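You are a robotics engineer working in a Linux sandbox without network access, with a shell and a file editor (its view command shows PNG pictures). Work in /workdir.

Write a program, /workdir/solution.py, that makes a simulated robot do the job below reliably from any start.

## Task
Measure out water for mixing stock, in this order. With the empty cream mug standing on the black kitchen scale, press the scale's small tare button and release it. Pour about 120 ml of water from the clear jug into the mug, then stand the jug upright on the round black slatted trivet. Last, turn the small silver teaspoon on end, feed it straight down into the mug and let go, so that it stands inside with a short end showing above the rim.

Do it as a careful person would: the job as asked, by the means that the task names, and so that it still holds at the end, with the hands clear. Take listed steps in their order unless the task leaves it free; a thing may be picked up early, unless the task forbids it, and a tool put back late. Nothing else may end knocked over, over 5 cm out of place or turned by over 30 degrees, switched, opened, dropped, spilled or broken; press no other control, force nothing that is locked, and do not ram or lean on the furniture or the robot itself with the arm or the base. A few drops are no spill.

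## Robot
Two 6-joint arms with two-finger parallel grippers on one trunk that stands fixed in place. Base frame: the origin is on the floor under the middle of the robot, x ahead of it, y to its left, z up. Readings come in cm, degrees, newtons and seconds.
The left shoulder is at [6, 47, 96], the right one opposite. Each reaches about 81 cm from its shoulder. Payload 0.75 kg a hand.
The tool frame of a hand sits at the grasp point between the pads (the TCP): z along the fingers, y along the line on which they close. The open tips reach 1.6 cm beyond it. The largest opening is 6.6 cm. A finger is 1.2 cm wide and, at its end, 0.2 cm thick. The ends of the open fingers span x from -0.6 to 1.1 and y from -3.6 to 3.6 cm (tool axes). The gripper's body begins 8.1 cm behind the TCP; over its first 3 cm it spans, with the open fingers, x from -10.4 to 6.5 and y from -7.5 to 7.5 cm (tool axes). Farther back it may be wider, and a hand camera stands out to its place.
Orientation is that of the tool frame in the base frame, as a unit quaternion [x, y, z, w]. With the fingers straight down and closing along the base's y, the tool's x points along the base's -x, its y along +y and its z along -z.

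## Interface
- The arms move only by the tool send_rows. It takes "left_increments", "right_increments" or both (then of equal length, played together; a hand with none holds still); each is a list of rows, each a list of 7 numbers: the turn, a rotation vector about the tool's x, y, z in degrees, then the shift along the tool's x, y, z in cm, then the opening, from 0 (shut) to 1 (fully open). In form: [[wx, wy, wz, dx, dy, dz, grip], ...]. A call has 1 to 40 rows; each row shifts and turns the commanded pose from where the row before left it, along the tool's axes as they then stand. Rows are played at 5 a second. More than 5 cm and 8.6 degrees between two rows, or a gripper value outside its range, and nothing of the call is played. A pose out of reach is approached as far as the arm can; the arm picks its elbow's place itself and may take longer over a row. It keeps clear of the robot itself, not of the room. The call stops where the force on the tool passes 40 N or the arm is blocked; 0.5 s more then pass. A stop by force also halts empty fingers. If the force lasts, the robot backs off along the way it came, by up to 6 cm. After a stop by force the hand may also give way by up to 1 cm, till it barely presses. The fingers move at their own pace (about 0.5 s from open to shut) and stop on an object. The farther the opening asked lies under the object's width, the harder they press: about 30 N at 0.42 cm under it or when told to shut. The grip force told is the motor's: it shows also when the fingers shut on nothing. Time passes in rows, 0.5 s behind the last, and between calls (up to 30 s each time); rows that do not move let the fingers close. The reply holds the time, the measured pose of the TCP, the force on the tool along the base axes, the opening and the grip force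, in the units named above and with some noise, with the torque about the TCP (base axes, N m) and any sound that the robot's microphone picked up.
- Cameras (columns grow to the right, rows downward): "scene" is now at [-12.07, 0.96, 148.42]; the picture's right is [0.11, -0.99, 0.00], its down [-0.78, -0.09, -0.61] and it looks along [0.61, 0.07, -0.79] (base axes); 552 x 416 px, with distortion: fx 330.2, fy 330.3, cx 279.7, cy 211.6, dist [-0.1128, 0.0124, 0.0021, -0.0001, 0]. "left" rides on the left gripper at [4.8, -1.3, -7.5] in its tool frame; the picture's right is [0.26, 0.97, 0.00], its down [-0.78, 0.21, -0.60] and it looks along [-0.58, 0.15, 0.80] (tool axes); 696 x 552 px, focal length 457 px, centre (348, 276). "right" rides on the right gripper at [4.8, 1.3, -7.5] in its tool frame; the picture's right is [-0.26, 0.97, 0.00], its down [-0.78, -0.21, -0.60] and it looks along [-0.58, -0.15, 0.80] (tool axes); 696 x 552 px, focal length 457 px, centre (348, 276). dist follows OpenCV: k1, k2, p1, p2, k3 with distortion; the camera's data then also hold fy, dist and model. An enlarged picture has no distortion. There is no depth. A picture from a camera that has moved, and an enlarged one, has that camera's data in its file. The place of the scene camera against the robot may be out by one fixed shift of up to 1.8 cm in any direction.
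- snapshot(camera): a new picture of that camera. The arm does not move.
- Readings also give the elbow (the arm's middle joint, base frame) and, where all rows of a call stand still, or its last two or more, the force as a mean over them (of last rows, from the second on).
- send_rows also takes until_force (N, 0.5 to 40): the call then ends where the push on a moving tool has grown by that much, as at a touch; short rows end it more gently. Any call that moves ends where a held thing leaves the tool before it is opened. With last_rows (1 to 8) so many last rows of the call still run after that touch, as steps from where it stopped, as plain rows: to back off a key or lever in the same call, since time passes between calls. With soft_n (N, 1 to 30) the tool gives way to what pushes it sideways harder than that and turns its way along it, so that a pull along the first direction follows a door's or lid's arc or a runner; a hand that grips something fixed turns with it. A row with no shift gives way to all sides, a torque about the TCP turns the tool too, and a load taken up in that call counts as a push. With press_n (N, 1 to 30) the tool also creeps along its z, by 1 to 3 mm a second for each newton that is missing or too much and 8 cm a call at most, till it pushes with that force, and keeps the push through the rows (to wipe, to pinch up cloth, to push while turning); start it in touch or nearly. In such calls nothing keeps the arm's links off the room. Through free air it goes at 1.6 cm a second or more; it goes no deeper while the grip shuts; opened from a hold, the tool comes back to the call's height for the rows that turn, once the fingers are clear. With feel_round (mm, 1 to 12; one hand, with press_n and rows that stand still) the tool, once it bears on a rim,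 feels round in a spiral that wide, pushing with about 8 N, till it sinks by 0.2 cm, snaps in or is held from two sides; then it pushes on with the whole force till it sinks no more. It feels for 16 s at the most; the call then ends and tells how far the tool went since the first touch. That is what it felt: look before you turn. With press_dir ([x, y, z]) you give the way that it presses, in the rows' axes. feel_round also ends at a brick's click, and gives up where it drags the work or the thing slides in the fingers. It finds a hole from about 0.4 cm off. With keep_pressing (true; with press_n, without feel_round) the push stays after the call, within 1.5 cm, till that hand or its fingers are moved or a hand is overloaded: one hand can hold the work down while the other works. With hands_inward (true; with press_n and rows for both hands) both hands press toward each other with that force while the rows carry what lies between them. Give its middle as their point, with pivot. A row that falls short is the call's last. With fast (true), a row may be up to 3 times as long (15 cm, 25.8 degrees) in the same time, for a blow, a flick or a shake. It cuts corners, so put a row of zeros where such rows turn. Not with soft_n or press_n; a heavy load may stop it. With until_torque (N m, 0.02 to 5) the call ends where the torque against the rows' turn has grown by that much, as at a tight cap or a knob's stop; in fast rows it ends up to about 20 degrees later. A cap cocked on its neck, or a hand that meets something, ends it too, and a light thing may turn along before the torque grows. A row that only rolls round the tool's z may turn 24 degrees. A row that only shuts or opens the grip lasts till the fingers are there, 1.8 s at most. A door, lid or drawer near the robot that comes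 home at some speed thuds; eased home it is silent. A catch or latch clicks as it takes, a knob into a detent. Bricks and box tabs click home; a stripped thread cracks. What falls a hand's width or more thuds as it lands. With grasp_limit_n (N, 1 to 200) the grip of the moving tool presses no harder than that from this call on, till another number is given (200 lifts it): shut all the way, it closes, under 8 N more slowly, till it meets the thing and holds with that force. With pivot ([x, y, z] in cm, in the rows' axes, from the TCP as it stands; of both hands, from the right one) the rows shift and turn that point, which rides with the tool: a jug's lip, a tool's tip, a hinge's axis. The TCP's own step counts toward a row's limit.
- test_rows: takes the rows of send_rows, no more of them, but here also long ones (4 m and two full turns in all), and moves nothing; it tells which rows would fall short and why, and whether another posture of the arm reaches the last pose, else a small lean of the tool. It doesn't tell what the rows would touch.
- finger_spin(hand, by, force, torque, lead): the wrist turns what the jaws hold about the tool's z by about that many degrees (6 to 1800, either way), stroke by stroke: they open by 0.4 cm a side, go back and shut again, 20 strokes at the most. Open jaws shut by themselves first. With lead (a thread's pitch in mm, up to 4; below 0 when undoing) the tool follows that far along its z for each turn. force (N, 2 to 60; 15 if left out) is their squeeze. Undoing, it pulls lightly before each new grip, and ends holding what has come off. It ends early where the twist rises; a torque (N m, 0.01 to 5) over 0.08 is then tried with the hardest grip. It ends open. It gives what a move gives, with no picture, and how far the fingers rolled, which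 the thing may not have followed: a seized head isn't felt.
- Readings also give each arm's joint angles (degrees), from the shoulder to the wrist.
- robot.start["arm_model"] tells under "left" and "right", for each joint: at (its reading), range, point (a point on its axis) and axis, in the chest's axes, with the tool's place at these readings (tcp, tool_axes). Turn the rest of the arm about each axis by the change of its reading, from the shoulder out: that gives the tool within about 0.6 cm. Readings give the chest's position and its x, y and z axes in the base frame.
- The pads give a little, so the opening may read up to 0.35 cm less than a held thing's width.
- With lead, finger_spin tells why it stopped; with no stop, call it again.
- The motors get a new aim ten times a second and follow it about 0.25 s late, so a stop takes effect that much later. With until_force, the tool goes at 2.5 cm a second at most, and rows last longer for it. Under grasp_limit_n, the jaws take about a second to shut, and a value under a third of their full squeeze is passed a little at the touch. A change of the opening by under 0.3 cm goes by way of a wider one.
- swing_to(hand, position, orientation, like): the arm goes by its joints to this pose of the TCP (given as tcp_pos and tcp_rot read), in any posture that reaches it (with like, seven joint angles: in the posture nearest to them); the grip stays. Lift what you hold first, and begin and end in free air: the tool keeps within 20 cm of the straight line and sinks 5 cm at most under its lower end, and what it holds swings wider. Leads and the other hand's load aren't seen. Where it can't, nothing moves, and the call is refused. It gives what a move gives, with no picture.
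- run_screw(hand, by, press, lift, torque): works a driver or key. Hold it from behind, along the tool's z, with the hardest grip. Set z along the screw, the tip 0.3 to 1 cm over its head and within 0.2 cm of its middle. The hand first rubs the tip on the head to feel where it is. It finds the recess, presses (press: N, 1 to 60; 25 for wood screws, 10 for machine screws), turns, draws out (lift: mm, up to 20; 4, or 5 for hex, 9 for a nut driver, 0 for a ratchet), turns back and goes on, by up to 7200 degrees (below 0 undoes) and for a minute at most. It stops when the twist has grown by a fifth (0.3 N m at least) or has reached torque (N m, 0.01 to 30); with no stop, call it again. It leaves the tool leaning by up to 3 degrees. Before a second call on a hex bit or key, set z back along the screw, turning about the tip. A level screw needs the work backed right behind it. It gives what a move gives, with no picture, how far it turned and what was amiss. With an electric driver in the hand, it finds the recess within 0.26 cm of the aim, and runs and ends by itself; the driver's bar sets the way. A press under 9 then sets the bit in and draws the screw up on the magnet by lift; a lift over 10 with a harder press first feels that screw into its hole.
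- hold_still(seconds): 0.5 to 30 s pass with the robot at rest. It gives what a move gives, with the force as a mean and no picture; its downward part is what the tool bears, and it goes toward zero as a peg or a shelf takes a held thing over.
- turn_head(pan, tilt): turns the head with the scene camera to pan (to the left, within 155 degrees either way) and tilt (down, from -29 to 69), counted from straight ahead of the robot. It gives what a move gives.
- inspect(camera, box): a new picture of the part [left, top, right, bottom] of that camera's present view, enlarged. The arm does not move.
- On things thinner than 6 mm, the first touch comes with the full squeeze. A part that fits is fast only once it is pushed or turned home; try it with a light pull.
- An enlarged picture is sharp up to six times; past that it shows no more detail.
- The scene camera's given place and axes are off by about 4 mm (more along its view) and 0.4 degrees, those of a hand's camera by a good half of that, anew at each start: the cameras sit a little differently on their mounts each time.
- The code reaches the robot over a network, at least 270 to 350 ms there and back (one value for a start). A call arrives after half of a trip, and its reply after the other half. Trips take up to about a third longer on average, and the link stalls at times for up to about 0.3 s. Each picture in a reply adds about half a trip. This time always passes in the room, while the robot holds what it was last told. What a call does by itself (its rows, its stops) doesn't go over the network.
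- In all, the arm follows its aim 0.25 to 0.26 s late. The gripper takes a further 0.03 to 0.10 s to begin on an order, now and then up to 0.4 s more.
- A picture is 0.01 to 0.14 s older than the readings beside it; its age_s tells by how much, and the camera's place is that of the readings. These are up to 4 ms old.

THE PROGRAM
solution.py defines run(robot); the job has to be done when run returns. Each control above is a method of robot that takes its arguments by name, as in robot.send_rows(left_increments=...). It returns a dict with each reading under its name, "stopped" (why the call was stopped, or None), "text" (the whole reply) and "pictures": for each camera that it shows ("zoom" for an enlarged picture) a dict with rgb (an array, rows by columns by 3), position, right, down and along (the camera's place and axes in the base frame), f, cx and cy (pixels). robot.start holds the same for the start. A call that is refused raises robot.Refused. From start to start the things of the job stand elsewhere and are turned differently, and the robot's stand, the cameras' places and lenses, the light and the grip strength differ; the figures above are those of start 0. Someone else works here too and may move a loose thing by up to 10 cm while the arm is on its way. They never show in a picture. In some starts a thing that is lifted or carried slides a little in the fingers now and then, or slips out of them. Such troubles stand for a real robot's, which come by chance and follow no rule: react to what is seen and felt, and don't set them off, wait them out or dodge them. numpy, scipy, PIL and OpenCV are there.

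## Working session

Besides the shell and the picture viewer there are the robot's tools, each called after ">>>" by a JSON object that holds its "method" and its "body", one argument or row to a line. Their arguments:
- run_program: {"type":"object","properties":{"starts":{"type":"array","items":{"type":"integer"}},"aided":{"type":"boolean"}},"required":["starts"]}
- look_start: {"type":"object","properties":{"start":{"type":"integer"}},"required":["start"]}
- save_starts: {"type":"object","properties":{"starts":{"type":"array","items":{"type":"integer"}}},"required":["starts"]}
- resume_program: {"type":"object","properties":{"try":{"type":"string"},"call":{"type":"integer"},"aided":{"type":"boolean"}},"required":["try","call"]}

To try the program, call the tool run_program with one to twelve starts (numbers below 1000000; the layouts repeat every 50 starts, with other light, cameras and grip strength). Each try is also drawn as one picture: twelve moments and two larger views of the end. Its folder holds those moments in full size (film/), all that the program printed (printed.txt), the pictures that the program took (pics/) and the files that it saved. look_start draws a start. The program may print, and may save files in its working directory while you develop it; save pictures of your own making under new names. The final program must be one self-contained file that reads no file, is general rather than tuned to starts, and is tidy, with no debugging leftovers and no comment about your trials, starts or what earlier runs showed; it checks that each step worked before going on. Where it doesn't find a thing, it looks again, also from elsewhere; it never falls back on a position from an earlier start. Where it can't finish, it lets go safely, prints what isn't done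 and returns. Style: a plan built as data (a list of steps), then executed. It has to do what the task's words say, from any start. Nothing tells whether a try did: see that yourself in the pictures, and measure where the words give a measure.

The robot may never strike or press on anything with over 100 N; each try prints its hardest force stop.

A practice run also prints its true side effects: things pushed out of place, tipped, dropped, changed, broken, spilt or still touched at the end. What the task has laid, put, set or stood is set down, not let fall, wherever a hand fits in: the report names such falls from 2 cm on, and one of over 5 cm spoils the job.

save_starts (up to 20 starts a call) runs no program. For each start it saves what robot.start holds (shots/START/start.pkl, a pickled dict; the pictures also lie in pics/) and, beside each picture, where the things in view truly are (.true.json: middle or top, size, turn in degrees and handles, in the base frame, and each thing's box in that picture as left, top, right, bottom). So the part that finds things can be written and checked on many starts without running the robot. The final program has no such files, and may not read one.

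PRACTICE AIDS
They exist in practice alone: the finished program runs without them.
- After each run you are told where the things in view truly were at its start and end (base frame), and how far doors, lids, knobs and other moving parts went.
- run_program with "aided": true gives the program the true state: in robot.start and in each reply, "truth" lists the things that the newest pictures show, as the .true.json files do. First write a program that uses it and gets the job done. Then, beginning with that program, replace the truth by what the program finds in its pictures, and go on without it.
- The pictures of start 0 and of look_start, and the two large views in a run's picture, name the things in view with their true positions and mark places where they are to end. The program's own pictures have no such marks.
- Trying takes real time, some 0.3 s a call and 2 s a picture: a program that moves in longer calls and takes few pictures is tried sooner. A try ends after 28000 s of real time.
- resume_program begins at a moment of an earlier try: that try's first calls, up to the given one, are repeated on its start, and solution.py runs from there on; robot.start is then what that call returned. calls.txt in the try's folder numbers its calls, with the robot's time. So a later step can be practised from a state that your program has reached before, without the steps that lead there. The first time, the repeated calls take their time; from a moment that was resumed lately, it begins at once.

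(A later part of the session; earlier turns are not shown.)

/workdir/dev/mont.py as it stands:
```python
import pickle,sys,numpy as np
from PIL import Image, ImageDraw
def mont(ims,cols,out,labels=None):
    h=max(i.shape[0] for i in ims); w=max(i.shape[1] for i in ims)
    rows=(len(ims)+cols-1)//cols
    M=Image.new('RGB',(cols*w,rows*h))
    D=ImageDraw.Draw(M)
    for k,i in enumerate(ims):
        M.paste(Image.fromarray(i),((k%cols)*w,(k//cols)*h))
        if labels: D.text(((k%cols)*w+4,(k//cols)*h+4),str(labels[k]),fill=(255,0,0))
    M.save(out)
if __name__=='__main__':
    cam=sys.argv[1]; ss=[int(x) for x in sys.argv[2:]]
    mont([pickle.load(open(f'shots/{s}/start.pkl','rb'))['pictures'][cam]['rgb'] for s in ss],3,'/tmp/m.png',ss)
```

```bash
cd /workdir && cat src/60_find.py src/80_plan.py
```

```text
# ---------------------------------------------------------------- finding the things

SPOON_AREA = np.array([38.0, 24.0, TABLE + 0.8])
GLYPH_WIDTH = 27
GLYPHS = {
    "0": "158851 495584 781077 870078 870069 870078 781077 495495 168961",
    "1": "047700 688800 517800 007800 007810 007810 007810 337833 788888",
    "2": "168861 695596 550088 000396 003882 038720 387100 795444 888888",
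    "3": "168861 685586 440087 002485 007861 002387 440068 784488 278872",
    "4": "001771 005881 028681 065581 371581 752582 888888 111582 000471",
    "5": "578884 683332 671100 686761 785685 110178 320078 783585 278861",
    "6": "048861 396586 781021 874651 886696 881079 781069 495387 168972",
    "7": "788888 455488 000393 001870 004930 018700 039500 059300 058200",
    "8": "268861 683485 871186 484583 288871 771286 860078 782387 279972",
    "9": "167750 684584 870187 870178 685588 167678 121187 684594 278850",
    "g": "278667 693398 870078 870078 781188 398788 033278 483386 158851",
}


def read_glyph(ink):
    if ink.shape[0] < 12:
        return "-"
    cells = cv2.resize(ink, (6, 9), interpolation=cv2.INTER_AREA).ravel()
    likeness, name = max((np.corrcoef(cells, [int(c) for c in shades.replace(" ", "")])[0, 1], name)
                         for name, shades in GLYPHS.items())
    return name if likeness > 0.8 else "?"


def read_display(view, scale):
    """The grams that the scale shows, or None where the display is hidden or unreadable."""
    grey = view.flattened(scale @ DISPLAY @ turn_z(180), DISPLAY_HEIGHT - 0.2, DISPLAY_WIDTH - 0.3, 0.04)[0].mean(2)
    paper = cv2.morphologyEx(grey, cv2.MORPH_CLOSE, np.ones((21, 21))) + 1
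    if paper.min() < 0.5 * np.median(paper):
        return None
    ink = 1 - grey / paper
    ink = np.clip(ink / np.percentile(ink, 97), 0, 1)
    blobs = cv2.connectedComponentsWithStats((ink > 0.5).astype(np.uint8))[2][1:]
    words = [ink[y:y + h, x:x + w] for x, y, w, h, area in sorted(map(tuple, blobs)) if area > 40]
    text = "".join(read_glyph(glyph) for word in words
                   for glyph in np.array_split(word, max(round(word.shape[1] / GLYPH_WIDTH), 1), axis=1))
    return int(text[:-1]) if re.fullmatch(r"-?\d+g", text) else None


def peaks(scores, spots, count=5):
    """The indices of the highest scores whose spots lie well apart."""
    found = []
    for _ in range(count):
        found.append(int(np.argmax(scores)))
        scores = np.where(np.linalg.norm(spots - spots[found[-1]], axis=1) < 5, -np.inf, scores)
    return found


def outline_guesses(view, outline, yaws=None):
    """Places on the worktop where an outline matches; without yaws the thing is round."""
    spots = np.array(list(product(np.arange(16.0, 80), np.arange(-50.0, 40), [TABLE])))
    spots = spots[np.argsort(np.linalg.norm(spots - spots.mean(0), axis=1))]
    if yaws is None:
        angles = np.degrees(np.arctan2(spots[:, 1] - view.eye[1], spots[:, 0] - view.eye[0]))
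    else:
        spots, angles = np.repeat(spots, len(yaws), axis=0), np.tile(yaws, len(spots))
    frames = displaced(np.eye(4), np.zeros(3), np.column_stack([np.outer(angles, [0, 0, 1]), spots]))
    return frames[peaks(scan(view, outline, frames, 2, thin=2), spots)]


def spoon_guesses(view, grain=0.25):
    """Places where something of the spoon's shape stands out from bare worktop around it."""
    picture, points = view.flattened(shift(*SPOON_AREA), 56, 80, grain)
    ground = cv2.medianBlur(picture.astype(np.uint8), 29).astype(np.float32)
    odd = np.minimum(4 * np.linalg.norm(picture - ground, axis=2) / (np.linalg.norm(ground, axis=2) + 60), 1)
    grey = picture.mean(2)
    bare = (1 - odd) * np.clip(3.5 * grey / (np.percentile(grey, 75) + 1) - 1.5, 0, 1)
    rows, columns = np.mgrid[-9:9.01:grain, -9:9.01:grain]
    yaws, scores = np.arange(0, 360, 7.5), []
    for yaw in np.radians(yaws):
        along, aside = rows * np.cos(yaw) + columns * np.sin(yaw), columns * np.cos(yaw) - rows * np.sin(yaw)
        gap = np.abs(aside) - np.interp(along, *SPOON_SHAPE.T[:2]) + np.maximum(np.abs(along) - SPOON_TIP[0], 0)
        parts = [(odd, (gap < 0.15) & (along < 2)), (odd, (gap < 0.15) & (along >= 2)), (bare, abs(gap - 1.6) < 0.6)]
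        handle, bowl, around = (cv2.filter2D(image, -1, part / part.sum()) for image, part in parts)
        scores.append((handle * bowl * around**2).ravel())
    spots, scores = points.reshape(-1, 3), np.array(scores)
    return [shift(*spots[k, :2], TABLE) @ turn_z(yaws[scores[:, k].argmax()]) for k in peaks(scores.max(0), spots, 7)]


def best_turn(view, outline, frame):
    """The frame turned about its axis so that the outline matches best, and that match."""
    turned = [frame @ turn_z(yaw) for yaw in range(0, 360, 3)]
    return max(((frame, scan(view, outline, frame[None], 2)[0]) for frame in turned), key=lambda fit: fit[1])


def fit_jug(view, guess):
    """Fits the round body first and then looks for the side that the handle is on."""
    body = locate(view, jug_body_outline, guess, (0, 0, 0, 1.2, 1.2, 0))[0]
    return locate(view, jug_outline, best_turn(view, jug_outline, body)[0], (0, 0, 2, 0.4, 0.4, 0))


def fit_mug(view, guess):
    """Fits the round body; where the handle is hidden, it stays on the side that the guess has it on."""
    body, match = locate(view, mug_outline, guess, (0, 0, 0, 1.5, 1.5, 0))
    turned, handle_match = best_turn(view, mug_handle_outline, body)
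    return turned if handle_match > 0.45 else body, match


def fitter(outline, *spread):
    return lambda view, guess: locate(view, outline, guess, spread)


Thing = namedtuple("Thing", "name middle radius guesses fit least_match")
SCALE = Thing("scale", 3, 13, lambda cell: outline_guesses(cell.wide, scale_and_mug_outline, [0, -8, 8, -16, 16]),
              fitter(panel_outline, 0, 0, 4, 1.2, 1.2, 1.5), 0.5)
MUG = Thing("mug", 5, 10, None, fit_mug, 0.28)
JUG = Thing("jug", 7, 14, lambda cell: outline_guesses(cell.wide, jug_body_outline), fit_jug, 0.35)
TRIVET = Thing("trivet", 1, 12, lambda cell: outline_guesses(cell.wide, trivet_outline),
               fitter(trivet_outline, 0, 0, 0, 1.5, 1.5, 0), 0.45)
SPOON = Thing("teaspoon", 1, 9, lambda cell: spoon_guesses(cell.zoom(SPOON_AREA, 32)),
              fitter(spoon_outline, 0, 0, 5, 1, 1, 0), 0.48)


def confirm(cell, thing, guess):
    """The thing's frame, if an enlarged picture shows it near the guess."""
    frame, match = thing.fit(cell.zoom(place(guess) + [0, 0, thing.middle], thing.radius), guess)
    return frame if match > thing.least_match else None


def find(cell, thing, *likely):
    """Looks at the likely places first, then all over the worktop and with the head turned other ways."""
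    def guesses():
        yield from (guess for guess in likely if guess is not None)
        for pose in HEAD_POSES:
            cell.overview(*pose)
            yield from thing.guesses(cell)

    for guess in guesses():
        frame = confirm(cell, thing, guess)
        if frame is not None:
            return frame
    raise Trouble(f"the {thing.name} was not found")


def sight(cell, arm, outline, guess, point, doubt):
    """A thing's frame as the hand's camera sees it, which makes up for the error in the hand's readings."""
    spread = doubt * np.array([2.5, 2.5, 3.5, 1.3, 1.3, 0.8])
    frame, match = locate(cell.hand_view(arm), outline, guess, spread, carry(guess, point))
    if match < 0.38:
        raise Trouble("the hand's camera does not show the thing where it was")
    return frame
# ---------------------------------------------------------------- the plan

Step = namedtuple("Step", "title action back")  # after trouble, the plan goes back by that many steps
PLAN = [
    Step("find the things", Job.survey, 0),
    Step("tare the scale", Job.tare, 1),
    Step("turn the jug's handle towards the hand", Job.turn_jug, 0),
    Step("lift the jug", Job.lift_jug, 1),
    Step("pour 120 ml into the mug", Job.pour, 2),
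    Step("stand the jug on the trivet", Job.stand_jug, 3),
    Step("pick up the teaspoon", Job.pick_spoon, 0),
    Step("stand the teaspoon in the mug", Job.feed_spoon, 1),
    Step("confirm that the teaspoon is in the mug", Job.check_spoon, 2),
]
RECOVERY = Step("clear the hands", Job.recover, 0)
LETTING_GO = [
    Step("put the jug back", Job.put_jug_back, 0),
    Step("put the teaspoon back", Job.put_spoon_back, 0),
    RECOVERY,
]
TRIES = 5


def attempt(job, step):
    try:
        step.action(job)
    except Trouble as trouble:
        print(f"Could not {step.title}: {trouble}.")
        return False
    return True


def run(robot):
    job, failures, index = Job(robot), Counter(), 0
    while index < len(PLAN):
        step = PLAN[index]
        if attempt(job, step):
            index += 1
            continue
        failures[step] += 1
        attempt(job, RECOVERY)
        if failures[step] == TRIES:
            for last in LETTING_GO:
                attempt(job, last)
            print("Not done: " + "; ".join(left.title for left in PLAN[index:]) + ".")
            return
        index -= step.back
    print(f"Done, with {job.poured} g of water in the mug.")
```

```bash
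cd /workdir && cat src/70_job.py
```

```text
# ---------------------------------------------------------------- the job

WATER = 120
JUG_BAR, JUG_CORNER = np.array([9.65, 0, 10.0]), np.array([8.7, 0, 12.8])
JUG_GRIP = shift(*JUG_BAR) @ turn_z(90) @ turn_y(-72) @ FINGERS_DOWN @ shift(z=1.8)
JUG_SQUEEZE = 18  # newtons; a light squeeze does not jerk the water if the handle shifts in the fingers
JUG_SKIN = np.vstack([curve([JUG_LIP, (-6.2, 0, 12.5), (-5.8, 0, 11), (-JUG_FOOT, 0, 0)], 0.5)[0],
                      *[ring(JUG_FOOT + height / JUG_HEIGHT, height, FULL_TURN[::3]) for height in range(0, 15, 2)]])
SPOON_PINCH = np.array([-5.1, 0, 0])
SPOON_AXIS = np.array([SPOON_TIP[0], 0, 0.7])
EMPTY = 0.08


def rating(side, way, obstacles, opening):
    """How comfortable a way of the tool is: the less of joint room and clearance, up to a limit."""
    points = hand_points(opening)
    return min(joint_room(side, way), 6 * min(clearance(carry(tool, points), obstacles) for tool in way), 22)


def facing(frame, yaw):
    """An upright frame at the same place with that heading."""
    return shift(*place(frame)) @ turn_z(yaw)


def around(frame, point, yaw):
    """The frame turned about the vertical through a point."""
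    return shift(*point) @ turn_z(yaw) @ shift(*-point) @ frame


class Job:
    """Where the things are, and the steps that work on them."""

    def __init__(self, robot):
        self.cell = Cell(robot)
        self.left, self.right = self.cell.left, self.cell.right
        self.scale = self.mug = self.jug = self.trivet = self.spoon = None
        self.jug_in_hand = self.spoon_in_hand = None
        self.poured = None
        self.spoon_let_go = False

    # ------------------------------------------------------------ looking

    def mug_room(self):
        parts = [(0, MUG_RADIUS, MUG_HEIGHT), (5.0, 1.4, 8.6), (6.4, 1.4, 7.9)]
        return [(carry(self.mug, [reach, 0, 0]), radius, place(self.mug)[2] + top) for reach, radius, top in parts]

    def jug_room(self):
        top = place(self.jug)[2] + JUG_HEIGHT
        return [(place(self.jug), JUG_RIM + 1, top), (carry(self.jug, [8, 0, 0]), 2.5, top)]

    def flat_room(self):
        ends = [(carry(self.scale, [x, 0, 0]), 10.0, TABLE + SCALE_HEIGHT) for x in (-4, 4)]
        return [*ends, (place(self.trivet), TRIVET_RADIUS, TABLE + TRIVET_HEIGHT)]

    def room_under_jug(self):
        return [*self.mug_room(), *self.flat_room(), level(TABLE)]

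    def find_scale(self):
        """Finds the scale and the mug. The scale's known size tells the scene camera's true height."""
        scale = find(self.cell, SCALE, self.scale)
        error = place(scale)[2] - TABLE
        self.cell.eye_too_high += error
        self.scale = shift(z=-error) @ scale
        self.mug = self.scale @ MUG_ON_SCALE
        self.find_mug()

    def find_mug(self):
        mug = confirm(self.cell, MUG, self.mug)
        if mug is None:
            raise Trouble("the mug is not seen on the scale")
        self.mug = mug

    def weigh(self):
        display = place(self.scale @ DISPLAY)
        for _ in range(3):
            view = self.cell.zoom(display, 5)
            grams = read_display(view, self.scale)
            if grams is None:
                grams = read_display(view, locate(view, display_outline, self.scale, (0, 0, 2, 1, 1, 0.5), display)[0])
            if grams is not None:
                return grams
        raise Trouble("the scale's display cannot be read")

    def survey(self):
        self.clear_hands()
        self.find_scale()
        self.jug = find(self.cell, JUG, self.jug)
        self.trivet = find(self.cell, TRIVET, self.trivet)

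    def clear_hands(self):
        """Takes the empty hands out of the way, open."""
        for arm, load in ((self.left, self.spoon_in_hand), (self.right, self.jug_in_hand)):
            if load is None:
                if arm.opening < 3:
                    arm.grip(3.5)
                arm.stand_by()

    # ------------------------------------------------------------ the tare button

    def tare(self):
        def comfort(choice):
            arm, press = choice
            way = [self.scale @ press @ shift(z=-back) for back in (16, 0)]
            return rating(arm.side, way, self.mug_room() + self.jug_room(), 0)

        presses = [BUTTON @ turn_z(yaw) @ turn_y(-22) @ FINGERS_DOWN @ shift(-0.45, 0, -FINGERTIP)
                   for yaw in (0, -15, 15)]
        arm, press = max(product((self.left, self.right), presses), key=comfort)
        arm.opening = 0
        arm.travel(self.scale @ press @ shift(z=-7))
        scale = self.scale
        for back, doubt in ((7, 1.0), (2.8, 0.4)):
            arm.settle(scale @ press @ shift(z=-back))
            scale = sight(self.cell, arm, panel_outline, scale, place(BUTTON), doubt)
        arm.settle(shift(z=1.0) @ scale @ press, within=0.15)
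        arm.touch_down(5)
        arm.stand_by()
        self.find_scale()
        grams = self.weigh()
        if abs(grams) > 1:
            raise Trouble(f"the scale shows {grams} g after the press")

    # ------------------------------------------------------------ the jug

    def grip_rating(self, jug):
        grip = jug @ JUG_GRIP
        way = [grip @ shift(z=-12), grip, shift(z=6) @ grip]
        return rating("right", way, self.mug_room(), 3)

    def handy_place(self):
        """The nearest free place, and the heading, at which the jug's handle is easy to take from the side."""
        def comfort(jug):
            slide = distance(jug, self.jug)
            if slide > 0 and clearance(place(jug)[None], self.flat_room()) < JUG_FOOT + 1:
                return -np.inf
            return min(self.grip_rating(jug), 20) - 0.4 * slide

        return max((shift(x, y) @ facing(self.jug, yaw)
                    for x, y, yaw in product(range(-3, 10, 3), range(-6, 13, 3), (-105, -95))), key=comfort)

    def turn_jug(self):
        """Swings and slides the jug, by the top of its handle, till the hand can take the handle from the side."""
        if self.jug_in_hand is not None:
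            return
        for _ in range(4):
            self.jug = find(self.cell, JUG, self.jug)
            goal = self.handy_place()
            if -120 < heading(self.jug) < -70 and self.grip_rating(self.jug) > min(self.grip_rating(goal) - 3, 16):
                return
            self.swing_jug(goal)
        raise Trouble("the jug's handle does not come round")

    def swing_jug(self, goal):
        def swung(tool, axis, sweep):
            shares = np.linspace(0, 1, int(max(abs(sweep) / 4, distance(goal, self.jug) / 0.4)) + 2)
            return [shift(*slide * share) @ around(tool, axis, sweep * share) for share in shares]

        def comfort(choice):
            flip, pinch, sweep = choice
            way = swung(self.jug @ pinch, place(self.jug), sweep)
            way = [shift(z=8) @ way[0], *way]
            return min(rating("right", way, self.mug_room(), 4), 12) - abs(sweep) / 90 - 3 * (flip == 0)

        arm, slide, short = self.right, place(goal) - place(self.jug), wrap(heading(goal) - heading(self.jug))
        choices = [(flip, shift(*JUG_CORNER) @ turn_z(flip) @ FINGERS_DOWN, sweep)
                   for flip in (180, 0) for sweep in (short, short - 360 * np.sign(short))]
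        _, pinch, sweep = max(choices, key=comfort)
        arm.opening = FULL_OPENING
        arm.travel(shift(z=7) @ self.jug @ pinch)
        jug = self.jug
        for height, doubt in ((7, 1.0), (3.5, 0.4)):
            arm.settle(shift(z=height) @ jug @ pinch)
            jug = sight(self.cell, arm, jug_outline, jug, JUG_CORNER, doubt)
        arm.opening = 4.5
        arm.settle(jug @ pinch)
        arm.grip(0)
        if not 1.2 < arm.width < 3:
            raise Trouble("the fingers missed the top of the jug's handle")
        arm.move(*swung(shift(z=0.5) @ arm.tool, carry(jug, [0, 0, JUG_CORNER[2]]), sweep))
        self.jug = goal
        arm.grip(4.5)
        arm.stand_by()

    def lift_jug(self):
        if self.jug_in_hand is not None:
            return
        arm, jug = self.right, self.jug
        arm.opening = FULL_OPENING
        arm.travel(jug @ shift(-1.5) @ JUG_GRIP @ shift(z=-13.5))
        for inward, back, doubt in ((1.5, 13.5, 1.0), (0, 8.3, 0.5)):
            arm.settle(jug @ shift(-inward) @ JUG_GRIP @ shift(z=-back))
            jug = sight(self.cell, arm, jug_outline, jug, JUG_BAR, doubt)
        arm.opening = 3.0
        arm.settle(jug @ JUG_GRIP @ shift(z=-5.3))
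        arm.settle(jug @ JUG_GRIP)
        arm.grip(0, JUG_SQUEEZE)
        if not 0.3 < arm.width < 1.5:
            raise Trouble("the fingers missed the jug's handle")
        self.jug_in_hand = inverse(arm.tool) @ self.jug
        self.carry_jug(shift(z=4) @ self.jug @ turn_y(4), step=0.5)
        self.see_jug_in_hand()

    def held_jug(self):
        if self.right.width < EMPTY:
            raise Trouble("the jug has left the hand")
        return self.right.tool @ self.jug_in_hand

    def carry_jug(self, *goals, step=1.2, swing=3.0):
        self.right.move(*[goal @ inverse(self.jug_in_hand) for goal in goals], step=step, swing=swing)

    def see_jug_in_hand(self):
        """Measures how the jug hangs in the hand, unless the arm hides too much of it."""
        guess = self.held_jug()
        view = self.cell.zoom(carry(guess, [0, 0, JUG_HEIGHT / 2]), 14)
        fits = [locate(view, jug_outline, guess, doubt * np.array([4, 4, 4, 1, 1, 1]), carry(guess, JUG_BAR))
                for doubt in (0.6, 1.5)]
        jug, match = fits[int(fits[1][1] > fits[0][1] + 0.05)]
        if match > 0.38:
            self.jug_in_hand = inverse(self.right.tool) @ jug

    def tilted_jug(self, yaw, tilt, back=0.6, gap=2.3):
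        """The tilted jug with its lip that far short of the mug's middle, as low as leaves a gap."""
        frame = facing(self.mug, yaw) @ shift(back, 0, MUG_HEIGHT + 2.5) @ turn_y(-tilt) @ shift(*-JUG_LIP)
        lift = lift_needed(carry(frame, JUG_SKIN), self.room_under_jug(), gap)
        return shift(z=max(lift, 0)) @ frame

    def bring_jug(self, *goals):
        """Carries the jug through the goals, over whatever is in the way."""
        way = [self.held_jug()]
        for goal in goals:
            way += between(way[-1], goal, 1.2, 2.5)
        self.carry_jug(*hopping(way, JUG_SKIN, self.room_under_jug(), 2.5)[1:], step=2.0, swing=4.0)

    def pour(self):
        if self.poured is not None:
            return

        def stations(yaw):
            """The jug comes upright over the mug and tilts only there."""
            over = [self.tilted_jug(yaw, tilt, back, 3.5) for tilt, back in ((0, 2), (18, 2), (36, 0.6))]
            return [over[0] @ shift(8), *over]

        def comfort(yaw):
            way = stations(yaw) + [self.tilted_jug(yaw, tilt) for tilt in (55, 68)]
            return min(joint_room("right", [jug @ JUG_GRIP for jug in way]), 15) - abs(yaw + 78) / 8

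        self.find_scale()
        yaw = max(range(-100, -59, 5), key=comfort)
        self.bring_jug(*stations(yaw))
        try:
            tilt, grams = 36.0, self.weigh()
            while grams < WATER - 7:
                tilt = self.meter_water(yaw, self.start_flow(yaw, tilt, grams)) - 9
                self.carry_jug(self.tilted_jug(yaw, tilt, gap=4.0), swing=4.0)
                self.cell.call("hold_still", seconds=1.5)
                grams = self.weigh()
            self.poured = grams
        finally:
            self.carry_jug(*stations(yaw)[::-1])

    def tilt_jug(self, yaw, tilt):
        if tilt > 85:
            raise Trouble("the jug gives no more water")
        self.held_jug()
        self.carry_jug(self.tilted_jug(yaw, tilt), swing=2.0)

    def start_flow(self, yaw, tilt, grams):
        """Tilts the jug, with its lip kept over the mug, till the scale's reading rises; gives the tilt."""
        while self.weigh() < grams + 2:
            if tilt < 50:
                self.find_mug()
                self.see_jug_in_hand()
            tilt += np.clip((55 - tilt) / 3, 0.8, 5)
            self.tilt_jug(yaw, tilt)
        return tilt

    def meter_water(self, yaw, tilt):
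        """Keeps up a flow that slows as the amount nears, till it is time to stop; gives the tilt."""
        grams, gain = self.weigh(), 0
        while grams + gain <= WATER:
            before, grams = grams, self.weigh()
            gain, missing = grams - before, WATER - grams
            if gain < 1 + missing / 40:
                if missing < 3:
                    break
                tilt += np.clip(missing / 80, 0.3, 0.9)
                self.tilt_jug(yaw, tilt)
                grams = self.weigh()
        return tilt

    def set_jug_down(self, goal):
        self.carry_jug(shift(z=1.2) @ goal, step=0.6)
        self.carry_jug(shift(z=-0.2) @ goal, step=0.4)
        self.right.touch_down(3)
        self.right.grip(3.0)
        self.jug, self.jug_in_hand = goal, None
        self.right.stand_by()

    def stand_jug(self):
        def goal_at(yaw):
            return shift(z=TRIVET_HEIGHT) @ facing(self.trivet, yaw)

        def comfort(yaw):
            grip = goal_at(yaw) @ JUG_GRIP
            way = [shift(z=4) @ grip, grip, grip @ shift(z=-9)]
            return rating("right", way, self.mug_room(), 3) - abs(yaw + 95) / 20

        for _ in range(4):
            yaw = max(range(-125, -79, 5), key=comfort)
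            self.bring_jug(shift(z=3) @ goal_at(yaw))
            self.see_jug_in_hand()
            self.trivet = find(self.cell, TRIVET, self.trivet)
            if distance(self.held_jug(), shift(z=3) @ goal_at(yaw)) < 2:
                break
        else:
            raise Trouble("the jug does not come over the trivet")
        self.set_jug_down(goal_at(yaw))
        self.jug, self.trivet = find(self.cell, JUG, self.jug), find(self.cell, TRIVET, self.trivet)
        if distance(self.jug, goal_at(yaw)) > TRIVET_RADIUS - JUG_FOOT:
            raise Trouble("the jug does not stand on the trivet")

    # ------------------------------------------------------------ the teaspoon

    def spoon_weighs(self):
        return self.weigh() > self.poured + 10

    def pick_spoon(self):
        def pinch_of(forward, aside, twist=0):
            return shift(*SPOON_PINCH) @ turn([aside, forward, 0]) @ turn_z(twist) @ FINGERS_DOWN @ shift(z=-FINGERTIP)

        def comfort(choice):
            way = [shift(z=height) @ self.spoon @ pinch_of(*choice) for height in (9, 0)]
            room = rating("left", way, self.mug_room() + self.jug_room(), 3)
            return min(room, 14) - np.abs(choice) @ [0.4, 0.6, 0.3]

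        if self.spoon_in_hand is not None or self.spoon_let_go:
            return
        arm = self.left
        self.find_scale()
        spoon = self.spoon = find(self.cell, SPOON, self.spoon)
        choice = max(product((0, 8), (0, 10, -10), (0, 10, -10, 20, -20)), key=comfort)
        pinch = pinch_of(*choice)
        arm.opening = 4.5
        arm.travel(shift(z=8) @ spoon @ pinch)
        for height, doubt in ((8, 0.8), (3, 0.4)):
            arm.settle(shift(z=height) @ spoon @ pinch)
            spoon = sight(self.cell, arm, spoon_outline, spoon, SPOON_PINCH, doubt)
        arm.opening = 2.8
        arm.settle(shift(z=1.2) @ spoon @ pinch)
        arm.touch_down(4)
        arm.grip(0)
        arm.move(shift(z=5) @ arm.tool, step=0.7)
        if not EMPTY < arm.width < 1.2:
            raise Trouble("the fingers missed the teaspoon")
        self.spoon_in_hand = inverse(pinch_of(*choice[:2]))

    def see_spoon_in_hand(self, doubt):
        """Measures how the spoon lies in the hand, whichever way it has rolled between the fingers."""
        if self.left.width < EMPTY:
            raise Trouble("the teaspoon has left the hand")
        guess = self.left.tool @ self.spoon_in_hand
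        view, fits = self.cell.zoom(place(guess), 10), []
        for angle in (0, 180) if self.left.width > 0.5 else (90, -90):
            roll = shift(*SPOON_AXIS) @ turn_x(angle) @ shift(*-SPOON_AXIS)
            spread = doubt * np.array([4, 4, 4, 1.2, 1.2, 0.6])
            spoon, match = locate(view, spoon_outline, guess @ roll, spread, carry(guess, SPOON_PINCH))
            fits.append((match, spoon @ inverse(roll)))
        match, spoon = max(fits, key=lambda fit: fit[0])
        if match < 0.35:
            raise Trouble("the teaspoon is not seen in the hand")
        self.spoon_in_hand = inverse(self.left.tool) @ spoon

    def feed_spoon(self):
        def tool_at(yaw, height):
            """The hand with the spoon on end over the mug, its tip that high above the mug's foot."""
            spoon = facing(self.mug, yaw) @ shift(0.5, 0, height) @ turn_y(90) @ shift(*-SPOON_AXIS)
            return spoon @ inverse(self.spoon_in_hand)

        def comfort(yaw):
            way = [tool_at(yaw, MUG_HEIGHT + 3), tool_at(yaw, MUG_FLOOR), tool_at(yaw, MUG_FLOOR) @ shift(z=-6)]
            return rating("left", way, self.jug_room(), 3) - abs(yaw - 95) / 10

        def lower_to(height):
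            arm.move(tool_at(yaw, height), step=0.7)
            return self.spoon_weighs()

        if self.spoon_let_go:
            return
        arm = self.left
        yaw = max(range(70, 126, 5), key=comfort)
        arm.travel(tool_at(yaw, MUG_HEIGHT + 3.5), carry(self.spoon_in_hand, SPOON_SHAPE))
        for doubt in (1.0, 0.5, 0.5, 0.5):
            arm.settle(tool_at(yaw, MUG_HEIGHT + 3))
            self.find_mug()
            self.see_spoon_in_hand(doubt)
            if distance(arm.tool, tool_at(yaw, MUG_HEIGHT + 3)) < 0.6:
                break
        if any(lower_to(MUG_HEIGHT - depth) for depth in (0, 1.5, 4)):
            raise Trouble("the teaspoon meets the mug's rim")
        if not any(lower_to(MUG_FLOOR + height) for height in np.arange(1.6, -2.1, -0.4)):
            raise Trouble("the teaspoon does not reach the bottom of the mug")
        arm.grip(3.0)
        self.spoon_in_hand, self.spoon_let_go = None, True
        arm.move(shift(z=3) @ arm.tool, step=1.0)
        arm.stand_by()

    def check_spoon(self):
        if not self.spoon_weighs():
            self.spoon, self.spoon_let_go = None, False
            raise Trouble("the scale does not bear the teaspoon")

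    # ------------------------------------------------------------ after trouble

    def recover(self):
        """Takes the empty hands out of the way, and a held jug back over the place that it came from."""
        if self.right.width < EMPTY:
            self.jug_in_hand = None
        if self.left.width < EMPTY:
            self.spoon_in_hand = None
        self.clear_hands()
        if self.jug_in_hand is not None:
            self.bring_jug(shift(z=3) @ self.jug)
            self.see_jug_in_hand()
            self.trivet = find(self.cell, TRIVET, self.trivet)

    def put_jug_back(self):
        if self.jug_in_hand is not None:
            self.bring_jug(shift(z=3) @ self.jug)
            self.set_jug_down(self.jug)

    def put_spoon_back(self):
        if self.spoon_in_hand is not None:
            tool = self.spoon @ inverse(self.spoon_in_hand)
            self.left.travel(shift(z=2) @ tool, carry(self.spoon_in_hand, SPOON_SHAPE))
            self.left.touch_down(4)
            self.spoon_in_hand = None
```

```bash
cd /workdir && cat dev/tail.py dev/exp.py dev/t7.py dev/sum.sh build.sh dev/ed.py dev/lay.py dev/L.py; ls; ls tries 2>/dev/null | tail -20
```

```text
# ================= development only
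import pickle as _pk, time as _time, traceback as _tb
np.set_printoptions(precision=1, suppress=True, linewidth=200)
_T={}; _log=open('log.txt','w'); _fits=[]; _state={'cell':None,'n':0}
def _p(*a):
    c=_state['cell']; print(f"[{_state['n']:3d} {c.readings['time_s'] if c else 0:5.1f}]",*a,file=_log,flush=True)
def _note(r):
    for t in r.get('truth') or []:
        if 'centre' in t: _T[t['name']]=t
def _tr(n):
    t=_T.get(n)
    return '' if not t else f"{n}:{t['centre']} yaw {t.get('yaw')} tilt {t.get('tilt')} z {t.get('foot_top_z')}"
_call=Cell.call
def _c(self,name,**kw):
    _state['cell']=self
    r=_call(self,name,**kw); _note(r); _state['n']+=1
    if name=='send_rows':
        side='left' if 'left_increments' in kw else 'right'; rows=kw[side+'_increments']
        _p(f"  {side} rows {len(rows)} pos {r[side+'_tcp_pos']} F {r[side+'_ft_force']} w {r[side+'_width']} q {r[side+'_joint angles']}",r['stopped'] or '', 'SOUND '+[l for l in r['text'].split('\n') if 'sound' in l.lower()][0] if 'sound' in r['text'].lower() else '')
    return r
Cell.call=_c
_locate=locate
def locate(view,outline,guess,spread,pivot=None):
    f,m=_locate(view,outline,guess,spread,pivot)
    pv=place(guess) if pivot is None else pivot; loc=carry(inverse(guess),pv); nm=outline.__name__[:-8]
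    key={'jug':'water jug','spoon':'teaspoon','mug':'mug','trivet':'trivet','panel':'kitchen scale'}.get(nm)
    extra=''
    if nm=='jug': extra=f"ctr {carry(f,[1.65,0,7.25])}"
    if nm=='spoon': extra=f"ctr {carry(f,[0,0,0.7])}"
    if nm!='jug_body':
        _p(f"fit#{len(_fits)} {nm} m={m:.2f} at {place(f)} yaw {heading(f):.0f} lean {lean(f):.0f} moved {carry(f,loc)-pv} {turn_between(guess,f)} {extra} | {_tr(key)}")
        im=view.rgb.copy(); pts,_=outline(carry(inverse(f),view.eye))
        for u in view.project(carry(f,pts)): cv2.circle(im,(int(round(u[0]*8)),int(round(u[1]*8))),7,(255,0,0),-1,cv2.LINE_AA,3)
        cv2.imwrite(f'fit{len(_fits):03d}_{nm}.jpg',im[...,::-1])
        _fits.append(dict(nm=nm,jpg=cv2.imencode('.png',view.rgb)[1] if KEEP else None,view={k:v for k,v in view.__dict__.items() if k in('size','eye','axes','focal','centre','dist','hulls')},guess=guess,spread=spread,pivot=pivot,frame=f,match=m,T=dict(_T)))
    return f,m
KEEP=True
_weigh=Job.weigh
def _w(self):
    g=_weigh(self); _p('weigh',g); return g
Job.weigh=_w
def _wrap(step):
    def act(job):
        _p('=== '+step.title)
        try: step.action(job)
        except Trouble as t: _p('TROUBLE',t); raise
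    return step._replace(action=act)
PLAN[:]=[_wrap(s) for s in PLAN]
_run=run
def run(robot):
    _note(robot.start)
    try: _run(robot)
    except Exception: print(_tb.format_exc()[-700:])
    _pk.dump(_fits,open('fits.pkl','wb'))

def run(robot):
    j=Job(robot); _state['cell']=j.cell; _note(robot.start)
    j.survey(); j.lift_jug()
    w=Job.weigh; n=[0]
    def weigh(self):
        g=w(self)
        if n[0]>7:
            v=self.cell.zoom(place(self.mug)+[0,-5,6],10); cv2.imwrite(f'p{n[0]:03d}_{g}.jpg',v.rgb[...,::-1])
        n[0]+=1
        return g
    Job.weigh=weigh
    j.pour(); j.weigh(); j.stand_jug(); j.weigh()
__name__='x'
exec(open('dev/lay.py').read())
def sim(start,goal,points,room,gap):
    a,b=start,joints_for('left',goal); n=int(np.abs(b-a).max()/7)+1
    way=[arm_frames('left',a+(b-a)*k/n)[1] for k in range(n+1)]
    return hopping(way,points,room,gap),b
for n in range(40):
    j=job_of(n)
    if j.spoon is None: continue
    pinch=shift(*SPOON_PINCH)@FINGERS_DOWN@shift(z=-FINGERTIP); inh=inverse(pinch)
    def tool_at(yaw,h): return facing(j.mug,yaw)@shift(0.5,0,h)@turn_y(90)@shift(*-SPOON_AXIS)@pinch
    yaw=max(range(70,126,5),key=lambda yaw:min(joint_room('left',[tool_at(yaw,12.5),tool_at(yaw,0.7),tool_at(yaw,0.7)@shift(z=-6)]),22)-abs(yaw-95)/10)
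    room=[*j.mug_room(),*[(carry(j.scale,[x,0,0]),10.0,86.8) for x in(-4,4)],level(TABLE),(carry(j.scale,[113,0,0]),100,TRAVEL_HEIGHT-3)]
    load=carry(inh,SPOON_SHAPE); pts=np.vstack([hand_points(0.8),load])
    t0=shift(z=3.5)@j.spoon@pinch
    g1=shift(-3,20)@tool_at(yaw,2.5)
    w1,q=sim(joints_for('left',t0),g1,pts,room,3.5)
    w2,q2=sim(q,tool_at(yaw,13),pts,room,3.5)
    C=np.array([place(w@inh) for w in w1+w2]); low=np.array([carry(w,load)[:,2].min() for w in w1+w2])-85
    print(n,yaw,len(w1),len(w2),'room',round(joint_room('left',w1+w2)),'xrel',(C[:,0].min()-j.scale[0,3]).round(),(C[:,0].max()-j.scale[0,3]).round(),'low',low[::3].round().astype(int))
#!/bin/bash
# summary of a batch of runs
for d in $(ls -d runs/$1_start* | sort -t t -k3 -n); do
  echo "## $d  $(grep -c TROUBLE $d/log.txt) troubles; weigh: $(grep weigh $d/log.txt | awk '{printf "%s ", $NF}' | awk '{for(i=NF-6;i<=NF;i++) if(i>0) printf "%s ", $i}') | $(tail -1 $d/printed.txt | cut -c1-80)"
  grep -E "TROUBLE|SOUND|stopped" $d/log.txt | cut -c1-220
done
#!/bin/bash
cd /workdir
python3 - "$@" <<'P'
import glob,sys
parts=[open(f).read().strip('\n') for f in sorted(glob.glob('src/*.py'))]
s='\n\n\n'.join(parts)+'\n'
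for extra in sys.argv[1:]: s+=open(extra).read()
open('solution.py','w').write(s); compile(s,'solution.py','exec'); print(len(s.split('\n')),'lines')
P
def sub(path, old, new):
    s=open(path).read(); assert s.count(old)==1,(path,old,s.count(old)); open(path,'w').write(s.replace(old,new))
def span(path, first, last, new):
    s=open(path).read(); i=s.index(first); j=s.index(last,i) if last else len(s); open(path,'w').write(s[:i]+new+s[j:])
A='src/40_arm.py'; J='src/70_job.py'; C='src/50_cell.py'; F='src/60_find.py'; S='src/30_shapes.py'; V='src/20_view.py'; PL='src/80_plan.py'
exec(open('dev/L.py').read())
def truth(n):
    T={}
    for f in glob.glob(f'shots/{n}/pics/*.true.json'):
        j=json.load(open(f))
        for t in (j if isinstance(j,list) else j.get('things',j.get('truth',[]))):
            if 'centre' in t: T[t['name']]=t
    return T
def job_of(n):
    T=truth(n); j=Job.__new__(Job)
    j.scale=tscale(T) if 'kitchen scale' in T else tmug(T)@turn_z(90)@inverse(MUG_ON_SCALE)
    j.mug=j.scale@MUG_ON_SCALE@turn_z(-90); j.jug=tjug(T) if 'water jug' in T else None; j.trivet=ttriv(T) if 'trivet' in T else None
    j.spoon=tspoon(T) if 'teaspoon' in T else None
    return j
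if __name__=='__main__':
  rows=[]
  for n in range(40):
    j=job_of(n)
    if j.jug is None: print(n,'no jug'); continue
    best=max(range(-105,-84,5),key=lambda yaw:j.grip_rating(facing(j.jug,yaw)))
    g=facing(j.jug,best)@JUG_GRIP; pre=facing(j.jug,best)@shift(-1.5)@JUG_GRIP@shift(z=-13)
    w=lambda t:np.linalg.norm(carry(t,[0,0,-HAND])-SHOULDERS['right'])
    rows.append((w(pre),f"{n:2d} jug {place(j.jug)[:2]} yaw {heading(j.jug):5.0f} scale {place(j.scale)[:2]} trivet {None if j.trivet is None else place(j.trivet)[:2]} best {best} rating {j.grip_rating(facing(j.jug,best)):5.1f} wrist pre {w(pre):5.1f} grip {w(g):5.1f} q {joints_for('right',pre).round()} {joints_for('right',g)[2].round()}"))
  for r in sorted(rows): print(r[1])
import glob,sys
sys.path.insert(0,'/workdir/dev')
for _f in sorted(glob.glob('/workdir/src/*.py')): exec(open(_f).read())
from ds import sets,show
import time,pickle,json
np.set_printoptions(precision=2, suppress=True, linewidth=170)
def draw(view,outline,frame,col=(255,0,0),im=None):
    im=view.rgb.copy() if im is None else im
    p,t=outline(carry(inverse(frame),view.eye))
    for u in view.project(carry(frame,p)): cv2.circle(im,(int(round(u[0]*8)),int(round(u[1]*8))),7,col,-1,cv2.LINE_AA,3)
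    return im
def tjug(T): j=T['water jug']; return shift(*j['centre'][:2],j['foot_top_z'][0])@turn_z(j['yaw'])@shift(-1.65)
def tscale(T): return shift(*T['kitchen scale']['centre'][:2],85)
def tmug(T): m=T['mug']; return shift(*m['centre'][:2],86.8)@turn_z(m['yaw'])@shift(-1.85)
def ttriv(T): return shift(*T['trivet']['centre'][:2],85)
def tspoon(T): m=T['teaspoon']; return shift(*m['centre'][:2],85)@turn_z(m['yaw'])
class FakeCell:
    def __init__(s,readings): s.readings=readings
def mkview(e,cam='scene'):
    c=FakeCell(e['readings']); A={k:Arm(c,k) for k in('left','right')}
    if cam=='scene': return View(e['pic'],A['left'].hulls()+A['right'].hulls())
    a=A[cam]; return View(e['pic'],[carry(a.tool,h) for h in finger_hulls(a.width)])
def masked(v): return (v.rgb*(0.6+0.4*v.open_part[...,None])+np.array([100,0,0])*(1-v.open_part[...,None])*0.9).clip(0,255).astype(np.uint8)
def fview(f):
    v=View.__new__(View); v.__dict__.update(f['view']); v.rgb=cv2.imdecode(f['jpg'],1); v.fields={}; return v
build.sh
dev
pics
runs
shots
solution.py
src
start0
```

```bash
cd /workdir && cat dev/mf.py; ls shots | head -50 | tr '\n' ' '; ls shots/3/pics; python3 dev/mf.py 3 1 shots/3/pics/*scene.png shots/12/pics/*scene.png shots/21/pics/*scene.png shots/32/pics/*scene.png shots/35/pics/*scene.png shots/38/pics/*scene.png
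```

```text
import sys,numpy as np,os
sys.path.insert(0,'/workdir/dev')
from mont import mont
from PIL import Image
cols=int(sys.argv[1]); sc=float(sys.argv[2]); fs=sys.argv[3:]
ims=[]
for f in fs:
    i=Image.open(f).convert('RGB')
    if sc!=1: i=i.resize((int(i.width*sc),int(i.height*sc)),Image.LANCZOS)
    ims.append(np.array(i))
mont(ims,cols,'/tmp/m.png',[f.replace('runs/','').replace('/pics','')[-32:] for f in fs])
0 1 10 11 12 13 14 15 16 17 18 19 2 20 21 22 23 24 25 26 27 28 29 3 30 31 32 33 34 35 36 37 38 39 4 5 6 7 8 9 000_left.json
000_left.png
000_left.true.json
000_right.json
000_right.png
000_right.true.json
000_scene.json
000_scene.png
000_scene.true.json
```

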